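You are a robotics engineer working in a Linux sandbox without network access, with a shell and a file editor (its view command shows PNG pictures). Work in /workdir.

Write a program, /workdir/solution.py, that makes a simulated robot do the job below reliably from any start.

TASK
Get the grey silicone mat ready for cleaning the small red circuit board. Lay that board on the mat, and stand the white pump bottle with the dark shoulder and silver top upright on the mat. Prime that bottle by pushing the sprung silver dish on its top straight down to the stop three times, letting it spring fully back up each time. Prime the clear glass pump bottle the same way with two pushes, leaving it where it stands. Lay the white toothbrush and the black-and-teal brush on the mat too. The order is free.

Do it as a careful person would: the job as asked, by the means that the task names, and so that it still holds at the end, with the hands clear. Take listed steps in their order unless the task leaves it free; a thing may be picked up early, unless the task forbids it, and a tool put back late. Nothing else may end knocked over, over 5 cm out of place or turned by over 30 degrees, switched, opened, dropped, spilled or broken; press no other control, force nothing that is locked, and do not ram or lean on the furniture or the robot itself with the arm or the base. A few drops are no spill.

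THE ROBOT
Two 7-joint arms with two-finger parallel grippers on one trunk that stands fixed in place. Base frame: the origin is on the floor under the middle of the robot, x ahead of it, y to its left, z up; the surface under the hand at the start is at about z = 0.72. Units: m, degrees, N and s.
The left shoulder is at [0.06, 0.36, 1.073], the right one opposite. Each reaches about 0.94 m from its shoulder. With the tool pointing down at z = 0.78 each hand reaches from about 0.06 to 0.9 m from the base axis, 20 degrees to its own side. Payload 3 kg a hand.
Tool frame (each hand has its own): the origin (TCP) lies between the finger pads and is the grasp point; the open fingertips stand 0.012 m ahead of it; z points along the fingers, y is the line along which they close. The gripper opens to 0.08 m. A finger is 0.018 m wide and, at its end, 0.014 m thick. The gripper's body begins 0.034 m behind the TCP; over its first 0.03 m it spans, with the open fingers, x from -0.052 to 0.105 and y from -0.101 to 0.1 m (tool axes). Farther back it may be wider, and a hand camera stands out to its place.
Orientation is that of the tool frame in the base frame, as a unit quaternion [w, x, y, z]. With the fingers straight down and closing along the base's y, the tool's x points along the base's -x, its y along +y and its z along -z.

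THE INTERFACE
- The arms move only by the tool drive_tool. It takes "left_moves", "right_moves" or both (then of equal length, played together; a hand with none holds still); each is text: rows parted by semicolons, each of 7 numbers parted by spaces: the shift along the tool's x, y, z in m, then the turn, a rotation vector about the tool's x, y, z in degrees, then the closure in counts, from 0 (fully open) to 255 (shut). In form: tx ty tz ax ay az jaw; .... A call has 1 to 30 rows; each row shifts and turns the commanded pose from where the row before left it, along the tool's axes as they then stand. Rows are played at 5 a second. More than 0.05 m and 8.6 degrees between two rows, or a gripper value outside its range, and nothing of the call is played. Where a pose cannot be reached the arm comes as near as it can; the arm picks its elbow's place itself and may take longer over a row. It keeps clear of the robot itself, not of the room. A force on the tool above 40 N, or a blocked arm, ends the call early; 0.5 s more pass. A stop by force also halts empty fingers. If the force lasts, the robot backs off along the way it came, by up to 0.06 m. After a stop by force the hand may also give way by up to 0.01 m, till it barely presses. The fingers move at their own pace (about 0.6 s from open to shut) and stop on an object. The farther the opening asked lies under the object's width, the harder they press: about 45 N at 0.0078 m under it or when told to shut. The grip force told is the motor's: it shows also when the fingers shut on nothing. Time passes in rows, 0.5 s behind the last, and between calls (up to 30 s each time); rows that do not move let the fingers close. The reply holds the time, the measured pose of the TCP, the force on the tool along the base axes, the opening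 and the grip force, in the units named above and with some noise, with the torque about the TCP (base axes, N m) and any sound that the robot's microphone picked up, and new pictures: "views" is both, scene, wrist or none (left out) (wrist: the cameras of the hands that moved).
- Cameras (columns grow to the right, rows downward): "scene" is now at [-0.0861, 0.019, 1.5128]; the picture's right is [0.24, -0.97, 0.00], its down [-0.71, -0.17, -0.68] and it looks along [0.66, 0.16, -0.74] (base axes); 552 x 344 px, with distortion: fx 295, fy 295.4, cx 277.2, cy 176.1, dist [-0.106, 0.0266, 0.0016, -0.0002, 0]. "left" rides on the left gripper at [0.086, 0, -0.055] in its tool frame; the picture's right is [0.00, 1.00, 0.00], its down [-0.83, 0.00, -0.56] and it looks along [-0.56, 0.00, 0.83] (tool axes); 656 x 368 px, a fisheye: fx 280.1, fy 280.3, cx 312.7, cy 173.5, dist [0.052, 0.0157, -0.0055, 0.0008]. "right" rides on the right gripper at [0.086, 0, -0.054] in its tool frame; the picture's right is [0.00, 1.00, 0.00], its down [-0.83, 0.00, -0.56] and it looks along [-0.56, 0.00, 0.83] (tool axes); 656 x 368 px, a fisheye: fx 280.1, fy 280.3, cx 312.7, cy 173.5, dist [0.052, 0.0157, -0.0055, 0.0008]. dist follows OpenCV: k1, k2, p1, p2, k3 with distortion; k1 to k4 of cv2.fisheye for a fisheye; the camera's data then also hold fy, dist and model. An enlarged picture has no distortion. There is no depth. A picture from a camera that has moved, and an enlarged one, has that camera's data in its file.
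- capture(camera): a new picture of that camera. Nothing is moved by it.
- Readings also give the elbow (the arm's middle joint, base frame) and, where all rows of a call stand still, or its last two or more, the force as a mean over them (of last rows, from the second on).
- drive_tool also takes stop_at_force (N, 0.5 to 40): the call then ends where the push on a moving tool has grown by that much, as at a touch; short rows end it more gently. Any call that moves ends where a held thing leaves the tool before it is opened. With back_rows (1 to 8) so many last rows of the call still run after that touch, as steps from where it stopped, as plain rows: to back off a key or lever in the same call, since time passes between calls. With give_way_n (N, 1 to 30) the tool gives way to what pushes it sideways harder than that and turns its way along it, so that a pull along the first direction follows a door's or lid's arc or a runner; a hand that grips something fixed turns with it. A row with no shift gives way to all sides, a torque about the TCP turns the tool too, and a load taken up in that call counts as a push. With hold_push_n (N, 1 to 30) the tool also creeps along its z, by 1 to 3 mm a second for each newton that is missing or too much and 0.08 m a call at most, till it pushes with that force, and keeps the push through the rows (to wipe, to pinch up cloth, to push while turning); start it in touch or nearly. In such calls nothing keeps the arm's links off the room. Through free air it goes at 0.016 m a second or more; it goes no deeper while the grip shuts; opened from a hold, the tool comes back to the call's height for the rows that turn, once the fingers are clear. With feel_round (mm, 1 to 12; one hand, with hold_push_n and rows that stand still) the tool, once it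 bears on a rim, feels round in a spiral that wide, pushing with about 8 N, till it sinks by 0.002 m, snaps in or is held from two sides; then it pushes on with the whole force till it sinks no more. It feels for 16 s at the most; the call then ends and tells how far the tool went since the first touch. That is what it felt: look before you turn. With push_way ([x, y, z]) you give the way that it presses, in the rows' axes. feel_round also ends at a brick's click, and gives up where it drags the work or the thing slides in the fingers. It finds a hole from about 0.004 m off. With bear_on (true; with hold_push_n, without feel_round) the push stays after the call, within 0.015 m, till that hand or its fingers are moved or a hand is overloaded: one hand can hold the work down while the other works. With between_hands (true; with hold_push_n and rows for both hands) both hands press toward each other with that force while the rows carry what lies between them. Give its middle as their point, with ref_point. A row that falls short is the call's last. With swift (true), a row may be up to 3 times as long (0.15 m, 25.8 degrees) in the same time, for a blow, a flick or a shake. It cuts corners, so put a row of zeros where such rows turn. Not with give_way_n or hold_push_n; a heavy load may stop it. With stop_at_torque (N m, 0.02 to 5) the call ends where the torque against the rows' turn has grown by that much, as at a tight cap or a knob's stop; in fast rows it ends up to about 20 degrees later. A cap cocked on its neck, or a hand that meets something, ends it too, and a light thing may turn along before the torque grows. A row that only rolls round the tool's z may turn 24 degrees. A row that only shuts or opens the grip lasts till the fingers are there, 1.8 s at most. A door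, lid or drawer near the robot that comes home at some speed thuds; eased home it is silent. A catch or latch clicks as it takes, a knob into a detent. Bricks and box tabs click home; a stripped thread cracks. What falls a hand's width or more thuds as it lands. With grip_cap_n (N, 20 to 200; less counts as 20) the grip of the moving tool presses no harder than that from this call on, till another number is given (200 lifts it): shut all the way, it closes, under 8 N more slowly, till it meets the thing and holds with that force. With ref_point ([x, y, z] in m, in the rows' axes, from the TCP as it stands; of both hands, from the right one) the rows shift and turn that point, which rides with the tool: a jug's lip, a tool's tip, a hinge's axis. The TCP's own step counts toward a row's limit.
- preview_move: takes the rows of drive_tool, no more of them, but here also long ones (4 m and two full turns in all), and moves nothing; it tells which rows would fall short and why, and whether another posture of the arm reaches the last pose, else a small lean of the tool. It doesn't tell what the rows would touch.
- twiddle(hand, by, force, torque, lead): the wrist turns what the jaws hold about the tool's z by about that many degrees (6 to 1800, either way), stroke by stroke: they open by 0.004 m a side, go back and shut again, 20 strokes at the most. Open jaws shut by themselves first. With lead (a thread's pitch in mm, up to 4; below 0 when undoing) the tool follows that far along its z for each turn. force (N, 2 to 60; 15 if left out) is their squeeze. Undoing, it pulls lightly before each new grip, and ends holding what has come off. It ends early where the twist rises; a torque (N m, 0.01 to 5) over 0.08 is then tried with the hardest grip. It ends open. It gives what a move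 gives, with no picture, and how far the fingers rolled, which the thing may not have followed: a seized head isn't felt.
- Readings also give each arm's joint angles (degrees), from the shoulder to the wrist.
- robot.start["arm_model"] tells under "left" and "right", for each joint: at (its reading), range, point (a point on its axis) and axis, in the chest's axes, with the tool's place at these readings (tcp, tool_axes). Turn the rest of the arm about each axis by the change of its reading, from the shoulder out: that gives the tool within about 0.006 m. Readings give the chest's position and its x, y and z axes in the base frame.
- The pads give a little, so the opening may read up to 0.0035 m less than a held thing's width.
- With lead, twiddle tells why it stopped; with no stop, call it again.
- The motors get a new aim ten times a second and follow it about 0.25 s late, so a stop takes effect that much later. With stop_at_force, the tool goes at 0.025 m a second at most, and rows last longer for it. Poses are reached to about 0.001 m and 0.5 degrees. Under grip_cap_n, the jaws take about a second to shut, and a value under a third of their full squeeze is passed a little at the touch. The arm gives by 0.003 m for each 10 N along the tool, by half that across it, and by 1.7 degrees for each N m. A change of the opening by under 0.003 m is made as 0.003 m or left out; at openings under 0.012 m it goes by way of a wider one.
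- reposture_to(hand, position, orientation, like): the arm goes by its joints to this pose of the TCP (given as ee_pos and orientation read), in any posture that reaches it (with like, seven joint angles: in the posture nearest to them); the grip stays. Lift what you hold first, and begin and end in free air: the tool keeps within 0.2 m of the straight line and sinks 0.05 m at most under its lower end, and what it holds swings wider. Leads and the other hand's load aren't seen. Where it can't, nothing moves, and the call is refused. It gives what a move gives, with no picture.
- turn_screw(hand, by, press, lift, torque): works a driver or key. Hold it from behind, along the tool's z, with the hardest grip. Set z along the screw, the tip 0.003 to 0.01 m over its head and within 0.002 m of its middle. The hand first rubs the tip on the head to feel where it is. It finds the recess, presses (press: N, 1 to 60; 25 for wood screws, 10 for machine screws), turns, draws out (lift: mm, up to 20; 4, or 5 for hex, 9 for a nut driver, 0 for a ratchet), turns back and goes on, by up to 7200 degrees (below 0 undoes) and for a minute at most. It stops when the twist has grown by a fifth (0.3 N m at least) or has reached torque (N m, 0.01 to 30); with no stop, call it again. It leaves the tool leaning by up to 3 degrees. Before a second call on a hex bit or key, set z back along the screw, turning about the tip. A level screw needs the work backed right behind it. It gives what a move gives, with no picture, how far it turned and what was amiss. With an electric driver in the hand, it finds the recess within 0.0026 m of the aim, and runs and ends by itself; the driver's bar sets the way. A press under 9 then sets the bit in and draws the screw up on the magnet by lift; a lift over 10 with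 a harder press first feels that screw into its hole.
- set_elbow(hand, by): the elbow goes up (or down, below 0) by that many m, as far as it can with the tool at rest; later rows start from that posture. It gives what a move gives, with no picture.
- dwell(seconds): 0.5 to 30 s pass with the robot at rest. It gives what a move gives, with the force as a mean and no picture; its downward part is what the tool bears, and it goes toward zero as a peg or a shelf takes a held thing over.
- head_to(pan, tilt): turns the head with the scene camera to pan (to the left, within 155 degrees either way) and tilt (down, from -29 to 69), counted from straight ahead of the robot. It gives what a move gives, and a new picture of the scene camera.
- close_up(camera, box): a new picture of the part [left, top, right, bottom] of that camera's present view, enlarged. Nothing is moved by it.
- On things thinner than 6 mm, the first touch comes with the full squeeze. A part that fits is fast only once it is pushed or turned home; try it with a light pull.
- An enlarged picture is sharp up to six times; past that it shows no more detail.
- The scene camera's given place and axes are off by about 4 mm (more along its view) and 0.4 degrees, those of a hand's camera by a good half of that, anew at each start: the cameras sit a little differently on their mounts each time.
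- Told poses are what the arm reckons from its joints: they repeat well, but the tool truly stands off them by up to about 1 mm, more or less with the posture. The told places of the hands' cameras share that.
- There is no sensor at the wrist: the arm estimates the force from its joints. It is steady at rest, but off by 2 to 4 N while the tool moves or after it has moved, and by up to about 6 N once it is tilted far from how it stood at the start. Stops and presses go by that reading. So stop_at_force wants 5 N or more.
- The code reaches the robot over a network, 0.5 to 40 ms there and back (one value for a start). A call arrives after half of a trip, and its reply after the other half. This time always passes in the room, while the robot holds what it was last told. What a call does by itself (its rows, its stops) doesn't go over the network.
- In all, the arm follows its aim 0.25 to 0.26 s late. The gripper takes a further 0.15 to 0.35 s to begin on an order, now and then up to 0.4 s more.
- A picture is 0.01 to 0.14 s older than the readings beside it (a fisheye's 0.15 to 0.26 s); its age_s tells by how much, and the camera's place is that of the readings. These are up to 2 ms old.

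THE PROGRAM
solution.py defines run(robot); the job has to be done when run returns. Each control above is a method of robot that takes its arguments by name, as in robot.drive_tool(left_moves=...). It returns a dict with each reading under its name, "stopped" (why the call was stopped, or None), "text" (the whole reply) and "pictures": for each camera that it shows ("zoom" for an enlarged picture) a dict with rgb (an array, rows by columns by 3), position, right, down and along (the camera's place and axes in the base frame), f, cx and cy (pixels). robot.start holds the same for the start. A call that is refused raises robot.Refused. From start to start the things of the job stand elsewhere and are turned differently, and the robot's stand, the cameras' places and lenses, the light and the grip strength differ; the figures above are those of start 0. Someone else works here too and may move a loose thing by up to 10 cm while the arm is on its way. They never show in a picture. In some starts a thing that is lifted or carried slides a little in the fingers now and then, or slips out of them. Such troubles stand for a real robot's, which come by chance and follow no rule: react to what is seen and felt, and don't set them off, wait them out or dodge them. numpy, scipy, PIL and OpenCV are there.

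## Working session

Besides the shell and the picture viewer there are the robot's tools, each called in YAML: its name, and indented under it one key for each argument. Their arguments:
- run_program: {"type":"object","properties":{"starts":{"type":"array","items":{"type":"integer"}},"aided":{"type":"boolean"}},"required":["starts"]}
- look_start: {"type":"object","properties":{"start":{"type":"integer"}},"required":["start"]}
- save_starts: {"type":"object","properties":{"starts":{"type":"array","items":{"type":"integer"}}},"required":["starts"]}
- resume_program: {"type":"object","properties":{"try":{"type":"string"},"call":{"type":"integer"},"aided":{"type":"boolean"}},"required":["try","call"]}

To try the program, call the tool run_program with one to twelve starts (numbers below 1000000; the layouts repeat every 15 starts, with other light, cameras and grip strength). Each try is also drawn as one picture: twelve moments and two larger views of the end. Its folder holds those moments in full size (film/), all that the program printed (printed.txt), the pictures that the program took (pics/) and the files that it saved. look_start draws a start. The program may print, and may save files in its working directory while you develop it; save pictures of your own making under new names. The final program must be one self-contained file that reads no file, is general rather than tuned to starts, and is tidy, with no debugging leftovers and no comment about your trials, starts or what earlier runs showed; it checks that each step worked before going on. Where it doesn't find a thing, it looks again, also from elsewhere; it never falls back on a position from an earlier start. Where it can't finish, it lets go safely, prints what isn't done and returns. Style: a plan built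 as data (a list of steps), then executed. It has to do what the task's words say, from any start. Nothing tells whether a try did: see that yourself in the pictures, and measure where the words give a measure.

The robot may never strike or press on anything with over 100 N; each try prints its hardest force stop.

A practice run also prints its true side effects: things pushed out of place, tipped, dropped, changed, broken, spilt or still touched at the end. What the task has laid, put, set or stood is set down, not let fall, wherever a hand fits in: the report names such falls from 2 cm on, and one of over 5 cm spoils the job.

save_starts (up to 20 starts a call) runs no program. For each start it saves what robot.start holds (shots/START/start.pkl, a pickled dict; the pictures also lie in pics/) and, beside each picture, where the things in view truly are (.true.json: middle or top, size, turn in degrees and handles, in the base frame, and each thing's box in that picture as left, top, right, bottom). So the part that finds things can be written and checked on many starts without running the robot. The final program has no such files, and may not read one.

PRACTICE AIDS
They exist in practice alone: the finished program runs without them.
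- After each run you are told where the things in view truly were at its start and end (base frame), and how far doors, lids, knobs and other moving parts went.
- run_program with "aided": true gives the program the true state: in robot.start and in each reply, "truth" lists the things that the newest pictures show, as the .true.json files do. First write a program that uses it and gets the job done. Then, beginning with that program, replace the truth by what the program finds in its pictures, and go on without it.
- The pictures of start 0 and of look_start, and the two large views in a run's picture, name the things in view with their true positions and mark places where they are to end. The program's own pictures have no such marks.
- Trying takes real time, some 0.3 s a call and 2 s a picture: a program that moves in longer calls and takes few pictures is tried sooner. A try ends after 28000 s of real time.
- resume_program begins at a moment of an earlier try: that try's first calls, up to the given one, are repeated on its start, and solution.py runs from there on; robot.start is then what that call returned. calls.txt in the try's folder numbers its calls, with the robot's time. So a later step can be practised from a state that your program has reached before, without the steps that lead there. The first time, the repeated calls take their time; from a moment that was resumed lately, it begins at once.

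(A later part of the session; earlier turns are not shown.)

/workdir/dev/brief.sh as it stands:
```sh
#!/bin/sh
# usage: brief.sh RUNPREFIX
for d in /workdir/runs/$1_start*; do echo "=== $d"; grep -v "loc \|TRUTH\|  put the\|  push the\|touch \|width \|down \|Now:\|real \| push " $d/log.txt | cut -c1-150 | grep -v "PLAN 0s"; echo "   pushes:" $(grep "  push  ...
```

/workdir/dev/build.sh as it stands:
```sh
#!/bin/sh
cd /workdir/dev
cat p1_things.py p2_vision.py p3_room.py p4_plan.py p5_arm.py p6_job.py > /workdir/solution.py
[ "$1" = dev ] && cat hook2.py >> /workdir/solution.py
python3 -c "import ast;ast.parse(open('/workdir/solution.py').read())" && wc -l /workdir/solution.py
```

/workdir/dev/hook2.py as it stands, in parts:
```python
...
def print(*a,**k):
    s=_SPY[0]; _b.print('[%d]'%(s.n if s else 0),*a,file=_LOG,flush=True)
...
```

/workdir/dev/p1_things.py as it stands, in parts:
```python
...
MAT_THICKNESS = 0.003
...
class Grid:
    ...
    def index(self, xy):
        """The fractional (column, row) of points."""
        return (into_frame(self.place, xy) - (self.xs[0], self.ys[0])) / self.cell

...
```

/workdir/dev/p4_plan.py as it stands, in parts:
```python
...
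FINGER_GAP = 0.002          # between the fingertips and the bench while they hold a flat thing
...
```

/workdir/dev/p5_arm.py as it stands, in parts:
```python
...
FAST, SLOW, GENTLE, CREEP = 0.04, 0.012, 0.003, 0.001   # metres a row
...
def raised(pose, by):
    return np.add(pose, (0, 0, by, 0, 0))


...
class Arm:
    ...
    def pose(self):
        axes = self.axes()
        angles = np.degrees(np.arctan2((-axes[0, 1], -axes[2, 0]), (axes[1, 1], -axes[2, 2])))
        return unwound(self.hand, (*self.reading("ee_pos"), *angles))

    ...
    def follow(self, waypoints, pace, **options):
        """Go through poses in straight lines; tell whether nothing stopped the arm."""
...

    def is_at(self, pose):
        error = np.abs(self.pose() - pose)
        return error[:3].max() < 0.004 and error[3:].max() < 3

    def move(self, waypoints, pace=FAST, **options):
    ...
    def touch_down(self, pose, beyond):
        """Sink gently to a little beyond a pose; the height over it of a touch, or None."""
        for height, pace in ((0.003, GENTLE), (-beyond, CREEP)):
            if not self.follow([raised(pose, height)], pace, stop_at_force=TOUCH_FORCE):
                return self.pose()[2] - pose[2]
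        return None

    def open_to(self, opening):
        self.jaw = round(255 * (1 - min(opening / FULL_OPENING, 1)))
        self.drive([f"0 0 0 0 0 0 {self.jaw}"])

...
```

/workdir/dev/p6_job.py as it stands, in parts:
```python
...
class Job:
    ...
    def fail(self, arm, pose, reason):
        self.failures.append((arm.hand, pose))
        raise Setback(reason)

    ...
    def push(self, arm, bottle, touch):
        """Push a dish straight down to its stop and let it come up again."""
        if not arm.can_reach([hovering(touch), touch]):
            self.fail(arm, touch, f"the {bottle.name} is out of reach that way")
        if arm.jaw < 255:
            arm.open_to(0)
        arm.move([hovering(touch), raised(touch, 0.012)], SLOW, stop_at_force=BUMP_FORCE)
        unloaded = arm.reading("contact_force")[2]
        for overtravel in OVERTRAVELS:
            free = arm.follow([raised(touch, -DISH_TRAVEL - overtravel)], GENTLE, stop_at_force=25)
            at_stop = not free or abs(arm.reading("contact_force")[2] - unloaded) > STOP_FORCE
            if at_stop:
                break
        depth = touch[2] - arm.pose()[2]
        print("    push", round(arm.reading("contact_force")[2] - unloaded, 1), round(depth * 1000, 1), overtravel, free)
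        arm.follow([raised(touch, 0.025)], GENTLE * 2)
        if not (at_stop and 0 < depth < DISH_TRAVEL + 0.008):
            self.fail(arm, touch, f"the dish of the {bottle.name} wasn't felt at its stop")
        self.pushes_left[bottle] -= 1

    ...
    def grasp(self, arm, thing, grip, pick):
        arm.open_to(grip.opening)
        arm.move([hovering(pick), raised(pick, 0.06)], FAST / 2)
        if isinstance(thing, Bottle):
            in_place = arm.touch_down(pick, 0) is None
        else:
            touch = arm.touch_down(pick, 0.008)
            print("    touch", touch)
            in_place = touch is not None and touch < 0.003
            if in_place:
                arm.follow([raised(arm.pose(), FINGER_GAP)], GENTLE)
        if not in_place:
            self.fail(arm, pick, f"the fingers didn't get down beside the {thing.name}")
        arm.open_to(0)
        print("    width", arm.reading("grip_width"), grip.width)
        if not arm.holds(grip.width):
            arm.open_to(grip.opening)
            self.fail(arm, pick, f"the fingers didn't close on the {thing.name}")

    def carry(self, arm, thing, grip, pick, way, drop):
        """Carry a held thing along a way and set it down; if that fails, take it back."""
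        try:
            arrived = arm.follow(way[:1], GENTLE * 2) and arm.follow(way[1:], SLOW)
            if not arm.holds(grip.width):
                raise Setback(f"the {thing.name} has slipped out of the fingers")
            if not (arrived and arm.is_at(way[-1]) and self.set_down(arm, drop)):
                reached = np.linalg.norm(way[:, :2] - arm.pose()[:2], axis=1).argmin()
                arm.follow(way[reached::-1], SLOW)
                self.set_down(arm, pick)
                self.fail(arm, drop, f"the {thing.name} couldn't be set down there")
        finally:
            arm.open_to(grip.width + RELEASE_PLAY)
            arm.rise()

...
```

```bash
cd /workdir; dev/brief.sh 009; grep -B8 -A3 STOPPED runs/009_start26/log.txt | cut -c1-200; grep TRUTH runs/009_start41/log.txt | grep -v dish | cut -c1-140
```

```text
=== /workdir/runs/009_start20
[7]   PLAN 77s mat [ 0.602 -0.479 -0.25 ]
[105] Planning anew: the fingers didn't close on the red circuit board.
[111]   PLAN 1s mat [ 0.601 -0.475 -0.217]
[164] The mat is ready.
   pushes: 12.4/6.7/T 10.4/6.2/T 16.8/5.6/T 15.8/5.7/T 20.1/5.7/T
   touch: -2.1 -1.6 1.3 -1.7  down: 2.3 2.2 0.3 0.5
=== /workdir/runs/009_start22
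[7]   PLAN 78s mat [ 0.648 -0.426 -0.5  ]
[157] The mat is ready.
   pushes: 11.2/5.9/T 11.3/5.8/T 11.3/5.6/T 14.3/5.5/T 13.5/5.5/T
   touch: -1.4 -1.8 -1.8  down: 2.1 0.8 1.2 0.3
=== /workdir/runs/009_start25
[7]   PLAN 64s mat [ 0.646 -0.425 -0.25 ]
[157] The mat is ready.
   pushes: 8.8/7.0/T 8.6/7.0/T 12.2/5.8/T 14.4/5.8/T 12.1/5.7/T
   touch: -1.9 -1.6 -1.9  down: 0.0 0.4 0.5 0.4
=== /workdir/runs/009_start26
[7]   PLAN 78s mat [ 0.647 -0.428 -0.286]
[58] Planning anew: the fingers didn't close on the white toothbrush.
[64]   PLAN 10s mat [ 0.645 -0.426 -0.286]
[72]       STOPPED stopped in row 5 (left hand): the force on the tool passed its limit at 40 N (the readings are from after the stop); the commanded 
[160] The mat is ready.
   pushes: 9.3/6.1/T 10.3/6.2/T 14.6/5.4/T 11.7/5.4/T 11.8/5.7/T
   touch: -1.5 -1.8 -1.6 -1.6  down: 0.9 0.6 0.4 0.0
=== /workdir/runs/009_start28
[7]   PLAN 76s mat [ 0.646 -0.429 -0.733]
[144] The mat is ready.
   pushes: 11.9/6.0/T 12.6/5.6/T 13.3/5.2/T 11.9/5.6/T 15.0/5.4/T
   touch: -1.7 -1.4 -1.3  down: 0.4 0.6 0.3 1.0
=== /workdir/runs/009_start29
[7]   PLAN 88s mat [ 0.651 -0.426 -0.417]
[148] The mat is ready.
   pushes: 9.0/6.5/T 12.0/6.4/T 15.3/5.7/T 15.4/5.7/T 20.3/5.8/T
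   touch: -1.3 -1.9 -2.0  down: 0.9 0.3 0.9 0.9
=== /workdir/runs/009_start40
[7]   PLAN 65s mat [ 0.653 -0.422 -0.5  ]
[157] The mat is ready.
   pushes: 9.2/6.3/T 11.7/6.4/T 10.8/5.6/T 12.6/5.4/T 10.4/5.4/T
   touch: -1.8 -1.8 -1.8  down: 0.7 0.5 0.1 0.1
=== /workdir/runs/009_start41
[7]   PLAN 63s mat [ 0.647 -0.426 -0.55 ]
[115]   PLAN 1s mat [ 0.653 -0.423 -0.3  ]
[194] The mat is ready.
   pushes: 7.5/6.1/T 12.1/6.1/T 13.2/5.2/T 13.7/5.5/T 14.7/5.0/T
   touch: -1.4 -1.9 -1.7 -1.8 -1.5  down: 0.9 0.6 0.9 9.9 10.2 0.3 0.7
[64]       loc glass 3 21 0.63 [ 0.785 -0.186  0.   ] err [-0. -1.] 
[64]   PLAN 10s mat [ 0.645 -0.426 -0.286]
[64]       put the black-and-teal brush at (0.48, -0.30) with the left hand Grip(hand='left', along=0.052, turn=180, tilt=0, width=0.011) [ 0.476 -0.295 89.714]
[64]       put the white toothbrush at (0.60, -0.16) with the left hand Grip(hand='left', along=-0.015, turn=0, tilt=0, width=0.01) [  0.596  -0.156 329.714]
[64]       put the white pump bottle at (0.53, -0.19) with the left hand Grip(hand='left', along=0.0, turn=345, tilt=0, width=0.046) [ 0.526 -0.186 -0.286]
[64]       push the dish of the white pump bottle 3 time(s) with the left hand (-48, 0) [ 0.526 -0.186 -0.286]
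[64] Now: put the black-and-teal brush at (0.48, -0.30) with the left hand.
[67]       loc brush 1 31 0.87 [  0.642   0.33  162.   ] err [-0. -1.] 1
[72]       STOPPED stopped in row 5 (left hand): the force on the tool passed its limit at 40 N (the readings are from after the stop); the commanded pose is now the measured one [0.5925, 0.347, 0.732
[72]     touch -0.0015999999999999348
[74]     width 0.011 0.011
[75]       TRUTH detail brush [0.642, 0.331, 0.727] 162.0 -> [0.642, 0.33, 0.742] 162.0 0
[36]       TRUTH charger board [0.526, 0.033, 0.728] 170.0 -> [0.528, 0.032, 0.742] 170.0 1
[37]       TRUTH charger board [0.528, 0.032, 0.742] 170.0 -> [0.566, -0.208, 0.746] 180.0 0
[38]       TRUTH charger board [0.566, -0.208, 0.746] 180.0 -> [0.6, -0.235, 0.746] 180.0 0
[39]       TRUTH charger board [0.6, -0.235, 0.746] 180.0 -> [0.599, -0.236, 0.734] -180.0 1
[59]       TRUTH cleaning toothbrush [0.543, 0.277, 0.727] -88.0 -> [0.544, 0.276, 0.741] -87.0 0
[60]       TRUTH cleaning toothbrush [0.544, 0.276, 0.741] -87.0 -> [0.503, -0.046, 0.746] -88.0 0
[61]       TRUTH cleaning toothbrush [0.503, -0.046, 0.746] -88.0 -> [0.475, -0.255, 0.746] -90.0 0
[62]       TRUTH cleaning toothbrush [0.475, -0.255, 0.746] -90.0 -> [0.478, -0.254, 0.733] -90.0 0
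[80]       TRUTH alcohol pump bottle [0.748, 0.144, 0.767] 170.0 -> [0.747, 0.143, 0.781] 170.0 1
[81]       TRUTH alcohol pump bottle [0.747, 0.143, 0.781] 170.0 -> [0.525, 0.065, 0.78] 170.0 0
[82]       TRUTH alcohol pump bottle [0.525, 0.065, 0.78] 170.0 -> [0.617, -0.135, 0.783] 169.0 1
[83]       TRUTH alcohol pump bottle [0.617, -0.135, 0.783] 169.0 -> [0.619, -0.136, 0.772] 170.0 0
[103]       TRUTH detail brush [0.641, 0.332, 0.73] 161.0 -> [0.537, 0.031, 0.731] 131.0 2
[104]       TRUTH detail brush [0.537, 0.031, 0.731] 131.0 -> [0.504, -0.163, 0.733] 119.0 2
[105]       TRUTH detail brush [0.504, -0.163, 0.733] 119.0 -> [0.551, 0.06, 0.73] 134.0 2
[106]       TRUTH detail brush [0.551, 0.06, 0.73] 134.0 -> [0.642, 0.331, 0.729] 161.0 2
[126]       TRUTH detail brush [0.642, 0.331, 0.727] 161.0 -> [0.642, 0.331, 0.741] 161.0 0
[127]       TRUTH detail brush [0.642, 0.331, 0.741] 161.0 -> [0.544, 0.056, 0.742] 161.0 0
[128]       TRUTH detail brush [0.544, 0.056, 0.742] 161.0 -> [0.491, -0.21, 0.761] 162.0 0
[129]       TRUTH detail brush [0.491, -0.21, 0.761] 162.0 -> [0.569, -0.285, 0.761] 164.0 0
[130]       TRUTH detail brush [0.569, -0.285, 0.761] 164.0 -> [0.511, -0.042, 0.744] 162.0 0
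[131]       TRUTH detail brush [0.511, -0.042, 0.744] 162.0 -> [0.607, 0.232, 0.74] 162.0 0
[132]       TRUTH detail brush [0.607, 0.232, 0.74] 162.0 -> [0.642, 0.333, 0.739] 162.0 0
[133]       TRUTH detail brush [0.642, 0.333, 0.739] 162.0 -> [0.643, 0.331, 0.73] 161.0 0
[152]       TRUTH detail brush [0.643, 0.33, 0.727] 161.0 -> [0.643, 0.329, 0.741] 160.0 0
[153]       TRUTH detail brush [0.643, 0.329, 0.741] 160.0 -> [0.513, 0.058, 0.742] 153.0 0
[154]       TRUTH detail brush [0.513, 0.058, 0.742] 153.0 -> [0.534, -0.141, 0.745] 149.0 0
[155]       TRUTH detail brush [0.534, -0.141, 0.745] 149.0 -> [0.531, -0.142, 0.733] 149.0 0
```

```bash
cd /workdir; awk -F'[][]' '$2>=90 && $2<=156' runs/009_start41/log.txt | grep -v "loc " | cut -c1-200; awk '$1>=97 && $1<=135' runs/009_start41/spy.txt | cut -c1-200
```

```text
[91] Now: put the black-and-teal brush at (0.51, -0.17) with the left hand.
[99]     touch -0.0017000000000000348
[101]     width 0.0107 0.011
[103]       TRUTH detail brush [0.641, 0.332, 0.73] 161.0 -> [0.537, 0.031, 0.731] 131.0 2
[104]       TRUTH detail brush [0.537, 0.031, 0.731] 131.0 -> [0.504, -0.163, 0.733] 119.0 2
[105]       TRUTH detail brush [0.504, -0.163, 0.733] 119.0 -> [0.551, 0.06, 0.73] 134.0 2
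[106]       TRUTH detail brush [0.551, 0.06, 0.73] 134.0 -> [0.642, 0.331, 0.729] 161.0 2
[107]     down 0.00990000000000002
[108]     down 0.010199999999999987
[110] Planning anew: the black-and-teal brush couldn't be set down there.
[115]   PLAN 1s mat [ 0.653 -0.423 -0.3  ]
[115]       put the black-and-teal brush at (0.57, -0.28) with the left hand Grip(hand='left', along=0.052, turn=180, tilt=0, width=0.011) [  0.574  -0.282 164.7  ]
[115]       push the dish of the white pump bottle 3 time(s) with the left hand (-40, 0) [ 0.62  -0.136  0.   ]
[115] Now: put the black-and-teal brush at (0.57, -0.28) with the left hand.
[123]     touch -0.0018000000000000238
[125]     width 0.0107 0.011
[126]       TRUTH detail brush [0.642, 0.331, 0.727] 161.0 -> [0.642, 0.331, 0.741] 161.0 0
[127]       TRUTH detail brush [0.642, 0.331, 0.741] 161.0 -> [0.544, 0.056, 0.742] 161.0 0
[128]       TRUTH detail brush [0.544, 0.056, 0.742] 161.0 -> [0.491, -0.21, 0.761] 162.0 0
[129]       TRUTH detail brush [0.491, -0.21, 0.761] 162.0 -> [0.569, -0.285, 0.761] 164.0 0
[130]       TRUTH detail brush [0.569, -0.285, 0.761] 164.0 -> [0.511, -0.042, 0.744] 162.0 0
[131]       TRUTH detail brush [0.511, -0.042, 0.744] 162.0 -> [0.607, 0.232, 0.74] 162.0 0
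[132]       TRUTH detail brush [0.607, 0.232, 0.74] 162.0 -> [0.642, 0.333, 0.739] 162.0 0
[133]       TRUTH detail brush [0.642, 0.333, 0.739] 162.0 -> [0.643, 0.331, 0.73] 161.0 0
[134]     down 0.00029999999999996696
[136] Planning anew: the black-and-teal brush couldn't be set down there.
[141]   PLAN 0s mat [ 0.647 -0.424 -0.8  ]
[141]       put the black-and-teal brush at (0.53, -0.14) with the left hand Grip(hand='left', along=0.052, turn=180, tilt=0, width=0.011) [  0.531  -0.142 149.2  ]
[141]       push the dish of the white pump bottle 3 time(s) with the left hand (-40, 0) [ 0.618 -0.136  0.   ]
[141] Now: put the black-and-teal brush at (0.53, -0.14) with the left hand.
[149]     touch -0.0014999999999999458
[151]     width 0.0107 0.011
[152]       TRUTH detail brush [0.643, 0.33, 0.727] 161.0 -> [0.643, 0.329, 0.741] 160.0 0
[153]       TRUTH detail brush [0.643, 0.329, 0.741] 160.0 -> [0.513, 0.058, 0.742] 153.0 0
[154]       TRUTH detail brush [0.513, 0.058, 0.742] 153.0 -> [0.534, -0.141, 0.745] 149.0 0
[155]       TRUTH detail brush [0.534, -0.141, 0.745] 149.0 -> [0.531, -0.142, 0.733] 149.0 0
[156]     down 0.0007000000000000339
97 left rows=9  t=234.5 pos=[0.5933, 0.3488, 0.7941] F=[-0.2, -1.0, -1.1] w=0.0372 J=[21.5, 28.2, -18.3, 128.9, 19.8, 25.5, -31.8]
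98 left rows=20 6 t=239.0 pos=[0.5934, 0.3465, 0.7361] F=[0.3, 0.4, 0.5] w=0.0372 J=[17.8, 36.5, -13.3, 126.0, 23.3, 19.8, -34.2]
99 left rows=11 6 t=241.3 pos=[0.5935, 0.3472, 0.7323] F=[1.2, 0.7, 0.3] w=0.0372 J=[17.4, 37.0, -12.9, 125.9, 23.7, 19.1, -34.3]
100 left rows=1  t=242.0 pos=[0.5936, 0.3471, 0.7346] F=[1.1, 0.5, 0.3] w=0.0372 J=[17.5, 36.7, -13.0, 126.1, 23.6, 19.2, -34.2]
101 left rows=1  t=243.1 pos=[0.5935, 0.3471, 0.7345] F=[1.0, 0.6, 0.3] w=0.0107 J=[17.5, 36.7, -13.0, 126.1, 23.6, 19.2, -34.2]
102 left rows=3  t=244.2 pos=[0.5935, 0.3484, 0.7488] F=[2.0, 1.8, -0.4] w=0.012 J=[17.5, 34.5, -13.5, 127.0, 23.1, 20.5, -34.2]
103 left rows=30  t=250.7 pos=[0.5039, 0.0689, 0.7486] F=[0.9, 0.8, -2.9] w=0.0086 J=[42.9, 33.5, -7.9, 128.0, 13.5, 19.1, -25.4]
104 left rows=26  t=256.4 pos=[0.4797, -0.1192, 0.7513] F=[1.1, -0.4, -2.1] w=0.0086 J=[55.2, 44.2, -6.4, 104.5, 8.2, 31.9, -17.4]
105 left rows=30  t=263.1 pos=[0.5161, 0.0963, 0.7484] F=[2.4, 0.6, -1.5] w=0.0086 J=[40.2, 33.2, -8.3, 128.7, 14.4, 19.1, -26.1]
106 left rows=27  t=269.0 pos=[0.5942, 0.3473, 0.7473] F=[1.3, 1.4, -2.5] w=0.0086 J=[17.5, 34.9, -13.5, 126.5, 22.2, 21.1, -33.5]
107 left rows=4 6 t=270.3 pos=[0.5938, 0.3464, 0.7439] F=[1.9, 2.3, -1.8] w=0.0086 J=[17.0, 35.2, -12.8, 126.8, 22.7, 19.7, -33.9]
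108 left rows=3 6 t=271.3 pos=[0.5947, 0.3474, 0.7442] F=[1.1, 2.0, -1.5] w=0.0086 J=[17.0, 35.3, -12.9, 126.6, 22.5, 19.8, -33.9]
109 left rows=1  t=272.2 pos=[0.5946, 0.3476, 0.7443] F=[1.6, 1.7, -1.7] w=0.0247 J=[17.7, 35.4, -13.5, 126.4, 21.9, 20.5, -33.2]
110 left rows=10  t=274.7 pos=[0.5933, 0.3475, 0.9293] F=[0.8, 0.0, -0.2] w=0.0247 J=[24.3, 9.8, -23.0, 129.9, 6.1, 41.2, -22.2]
111 left rows=29  t=281.1 pos=[0.5853, 0.0772, 1.1499] F=[2.3, 3.0, -2.5] w=0.0247 J=[37.6, 10.9, -11.5, 91.8, 5.1, 84.2, 25.7]
116 left rows=29  t=289.6 pos=[0.6243, 0.336, 0.9291] F=[1.0, 2.4, -1.0] w=0.0247 J=[24.4, 14.7, -22.3, 123.4, 8.3, 43.0, -22.3]
120 left rows=1  t=291.1 pos=[0.6243, 0.336, 0.9291] F=[1.1, 2.4, -1.1] w=0.0367 J=[24.4, 14.6, -22.3, 123.5, 8.2, 43.0, -22.2]
121 left rows=9  t=293.4 pos=[0.5935, 0.3477, 0.7942] F=[1.3, -0.2, -0.9] w=0.0367 J=[18.6, 27.8, -15.5, 129.0, 17.3, 25.4, -30.4]
122 left rows=20 6 t=297.9 pos=[0.593, 0.3475, 0.7361] F=[2.9, 0.7, -1.4] w=0.0367 J=[16.5, 36.3, -12.2, 126.3, 22.8, 19.1, -34.1]
123 left rows=11 6 t=300.1 pos=[0.5934, 0.3477, 0.7322] F=[2.4, 0.7, -2.6] w=0.0367 J=[16.4, 36.9, -12.2, 125.9, 22.7, 19.2, -33.8]
124 left rows=1  t=300.8 pos=[0.5936, 0.3476, 0.7343] F=[1.8, 0.7, -2.8] w=0.0367 J=[16.5, 36.6, -12.3, 126.0, 22.6, 19.4, -33.8]
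125 left rows=1  t=301.9 pos=[0.5936, 0.3476, 0.7343] F=[1.8, 0.5, -2.9] w=0.0107 J=[16.5, 36.7, -12.3, 126.0, 22.6, 19.4, -33.8]
126 left rows=3  t=303.0 pos=[0.5934, 0.3478, 0.7487] F=[2.1, -0.4, -3.2] w=0.0107 J=[17.3, 34.5, -13.3, 126.9, 21.7, 20.7, -33.1]
127 left rows=30  t=309.5 pos=[0.4956, 0.0735, 0.7494] F=[1.3, 1.4, -1.5] w=0.0107 J=[49.0, 33.2, -12.8, 129.4, 21.3, 19.3, -1.3]
128 left rows=30  t=316.0 pos=[0.4417, -0.1942, 0.7677] F=[0.7, 1.5, -0.9] w=0.0107 J=[68.2, 47.8, -14.0, 95.8, 16.9, 38.3, 27.0]
129 left rows=10  t=318.5 pos=[0.5189, -0.2705, 0.7687] F=[0.9, 0.6, -1.3] w=0.0107 J=[61.6, 69.1, -13.8, 54.4, 14.9, 57.9, 32.7]
130 left rows=30  t=325.0 pos=[0.4621, -0.0258, 0.7518] F=[1.5, 1.0, -2.7] w=0.0107 J=[59.3, 36.4, -13.6, 122.1, 20.4, 23.8, 11.1]
131 left rows=30  t=331.7 pos=[0.558, 0.2487, 0.7476] F=[0.8, 0.8, -2.4] w=0.0107 J=[28.4, 32.5, -12.7, 131.3, 22.0, 18.3, -21.7]
132 left rows=11  t=334.5 pos=[0.5932, 0.3495, 0.7468] F=[-0.3, 2.0, -1.9] w=0.0107 J=[16.5, 34.7, -12.8, 126.8, 20.8, 20.7, -32.1]
133 left rows=4 6 t=335.9 pos=[0.5943, 0.3484, 0.7373] F=[0.1, 1.9, -1.1] w=0.0107 J=[15.9, 36.2, -12.0, 126.1, 20.9, 19.8, -33.0]
134 left rows=14 6 t=337.8 pos=[0.5943, 0.3473, 0.7343] F=[0.0, 2.4, -0.2] w=0.0107 J=[15.6, 36.6, -11.5, 126.0, 21.2, 19.2, -33.1]
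135 left rows=1  t=338.9 pos=[0.5943, 0.3473, 0.7343] F=[0.1, 2.4, -0.4] w=0.0247 J=[15.6, 36.6, -11.5, 126.0, 21.2, 19.2, -33.1]
```

```bash
cd /workdir/dev; python3 - <<'E'
p='p6_job.py'; s=open(p).read()
a=s.index("        if isinstance(thing, Bottle):\n            in_place"); b=s.index("        arm.open_to(0)\n        print(\"    width\"")
s=s[:a]+'''        touch = arm.touch_down(pick, 0)
        print("    touch", touch)
        if touch is not None:
            if touch > MAT_THICKNESS:
                self.fail(arm, pick, f"the fingers didn't get down beside the {thing.name}")
            arm.follow([raised(arm.pose(), FINGER_GAP)], GENTLE)
'''+s[b:]
s=s.replace("arrived and arm.is_at(way[-1]) and","arrived and arm.is_at(way[-1], 0.012) and")
open(p,'w').write(s)
p='p5_arm.py'; s=open(p).read()
s=s.replace('''    def is_at(self, pose):
        error = np.abs(self.pose() - pose)
        return error[:3].max() < 0.004 and error[3:].max() < 3
''','''    def is_at(self, pose, tolerance=0.005):
        error = np.abs(self.pose() - pose)
        return error[:3].max() < tolerance and error[3:].max() < 3
''')
open(p,'w').write(s)
E
sed -i 's/"loc \\|TRUTH\\|  put the\\|  push the\\|touch \\|width \\|down \\|/"loc \\|TRUTH\\|  put the\\|  push the\\|  touch \\|  width \\|  down \\|/' brief.sh; cat brief.sh | head -3 | cut -c1-250; ./build.sh dev
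```

```text
#!/bin/sh
# usage: brief.sh RUNPREFIX
for d in /workdir/runs/$1_start*; do echo "=== $d"; grep -v "loc \|TRUTH\|  put the\|  push the\|  touch \|  width \|  down \|Now:\|real \| push " $d/log.txt | cut -c1-150 | grep -v "PLAN 0s"; echo "   pushes:" $(grep "  push [-0-9]" $d/log.txt | awk
1228 /workdir/solution.py
```

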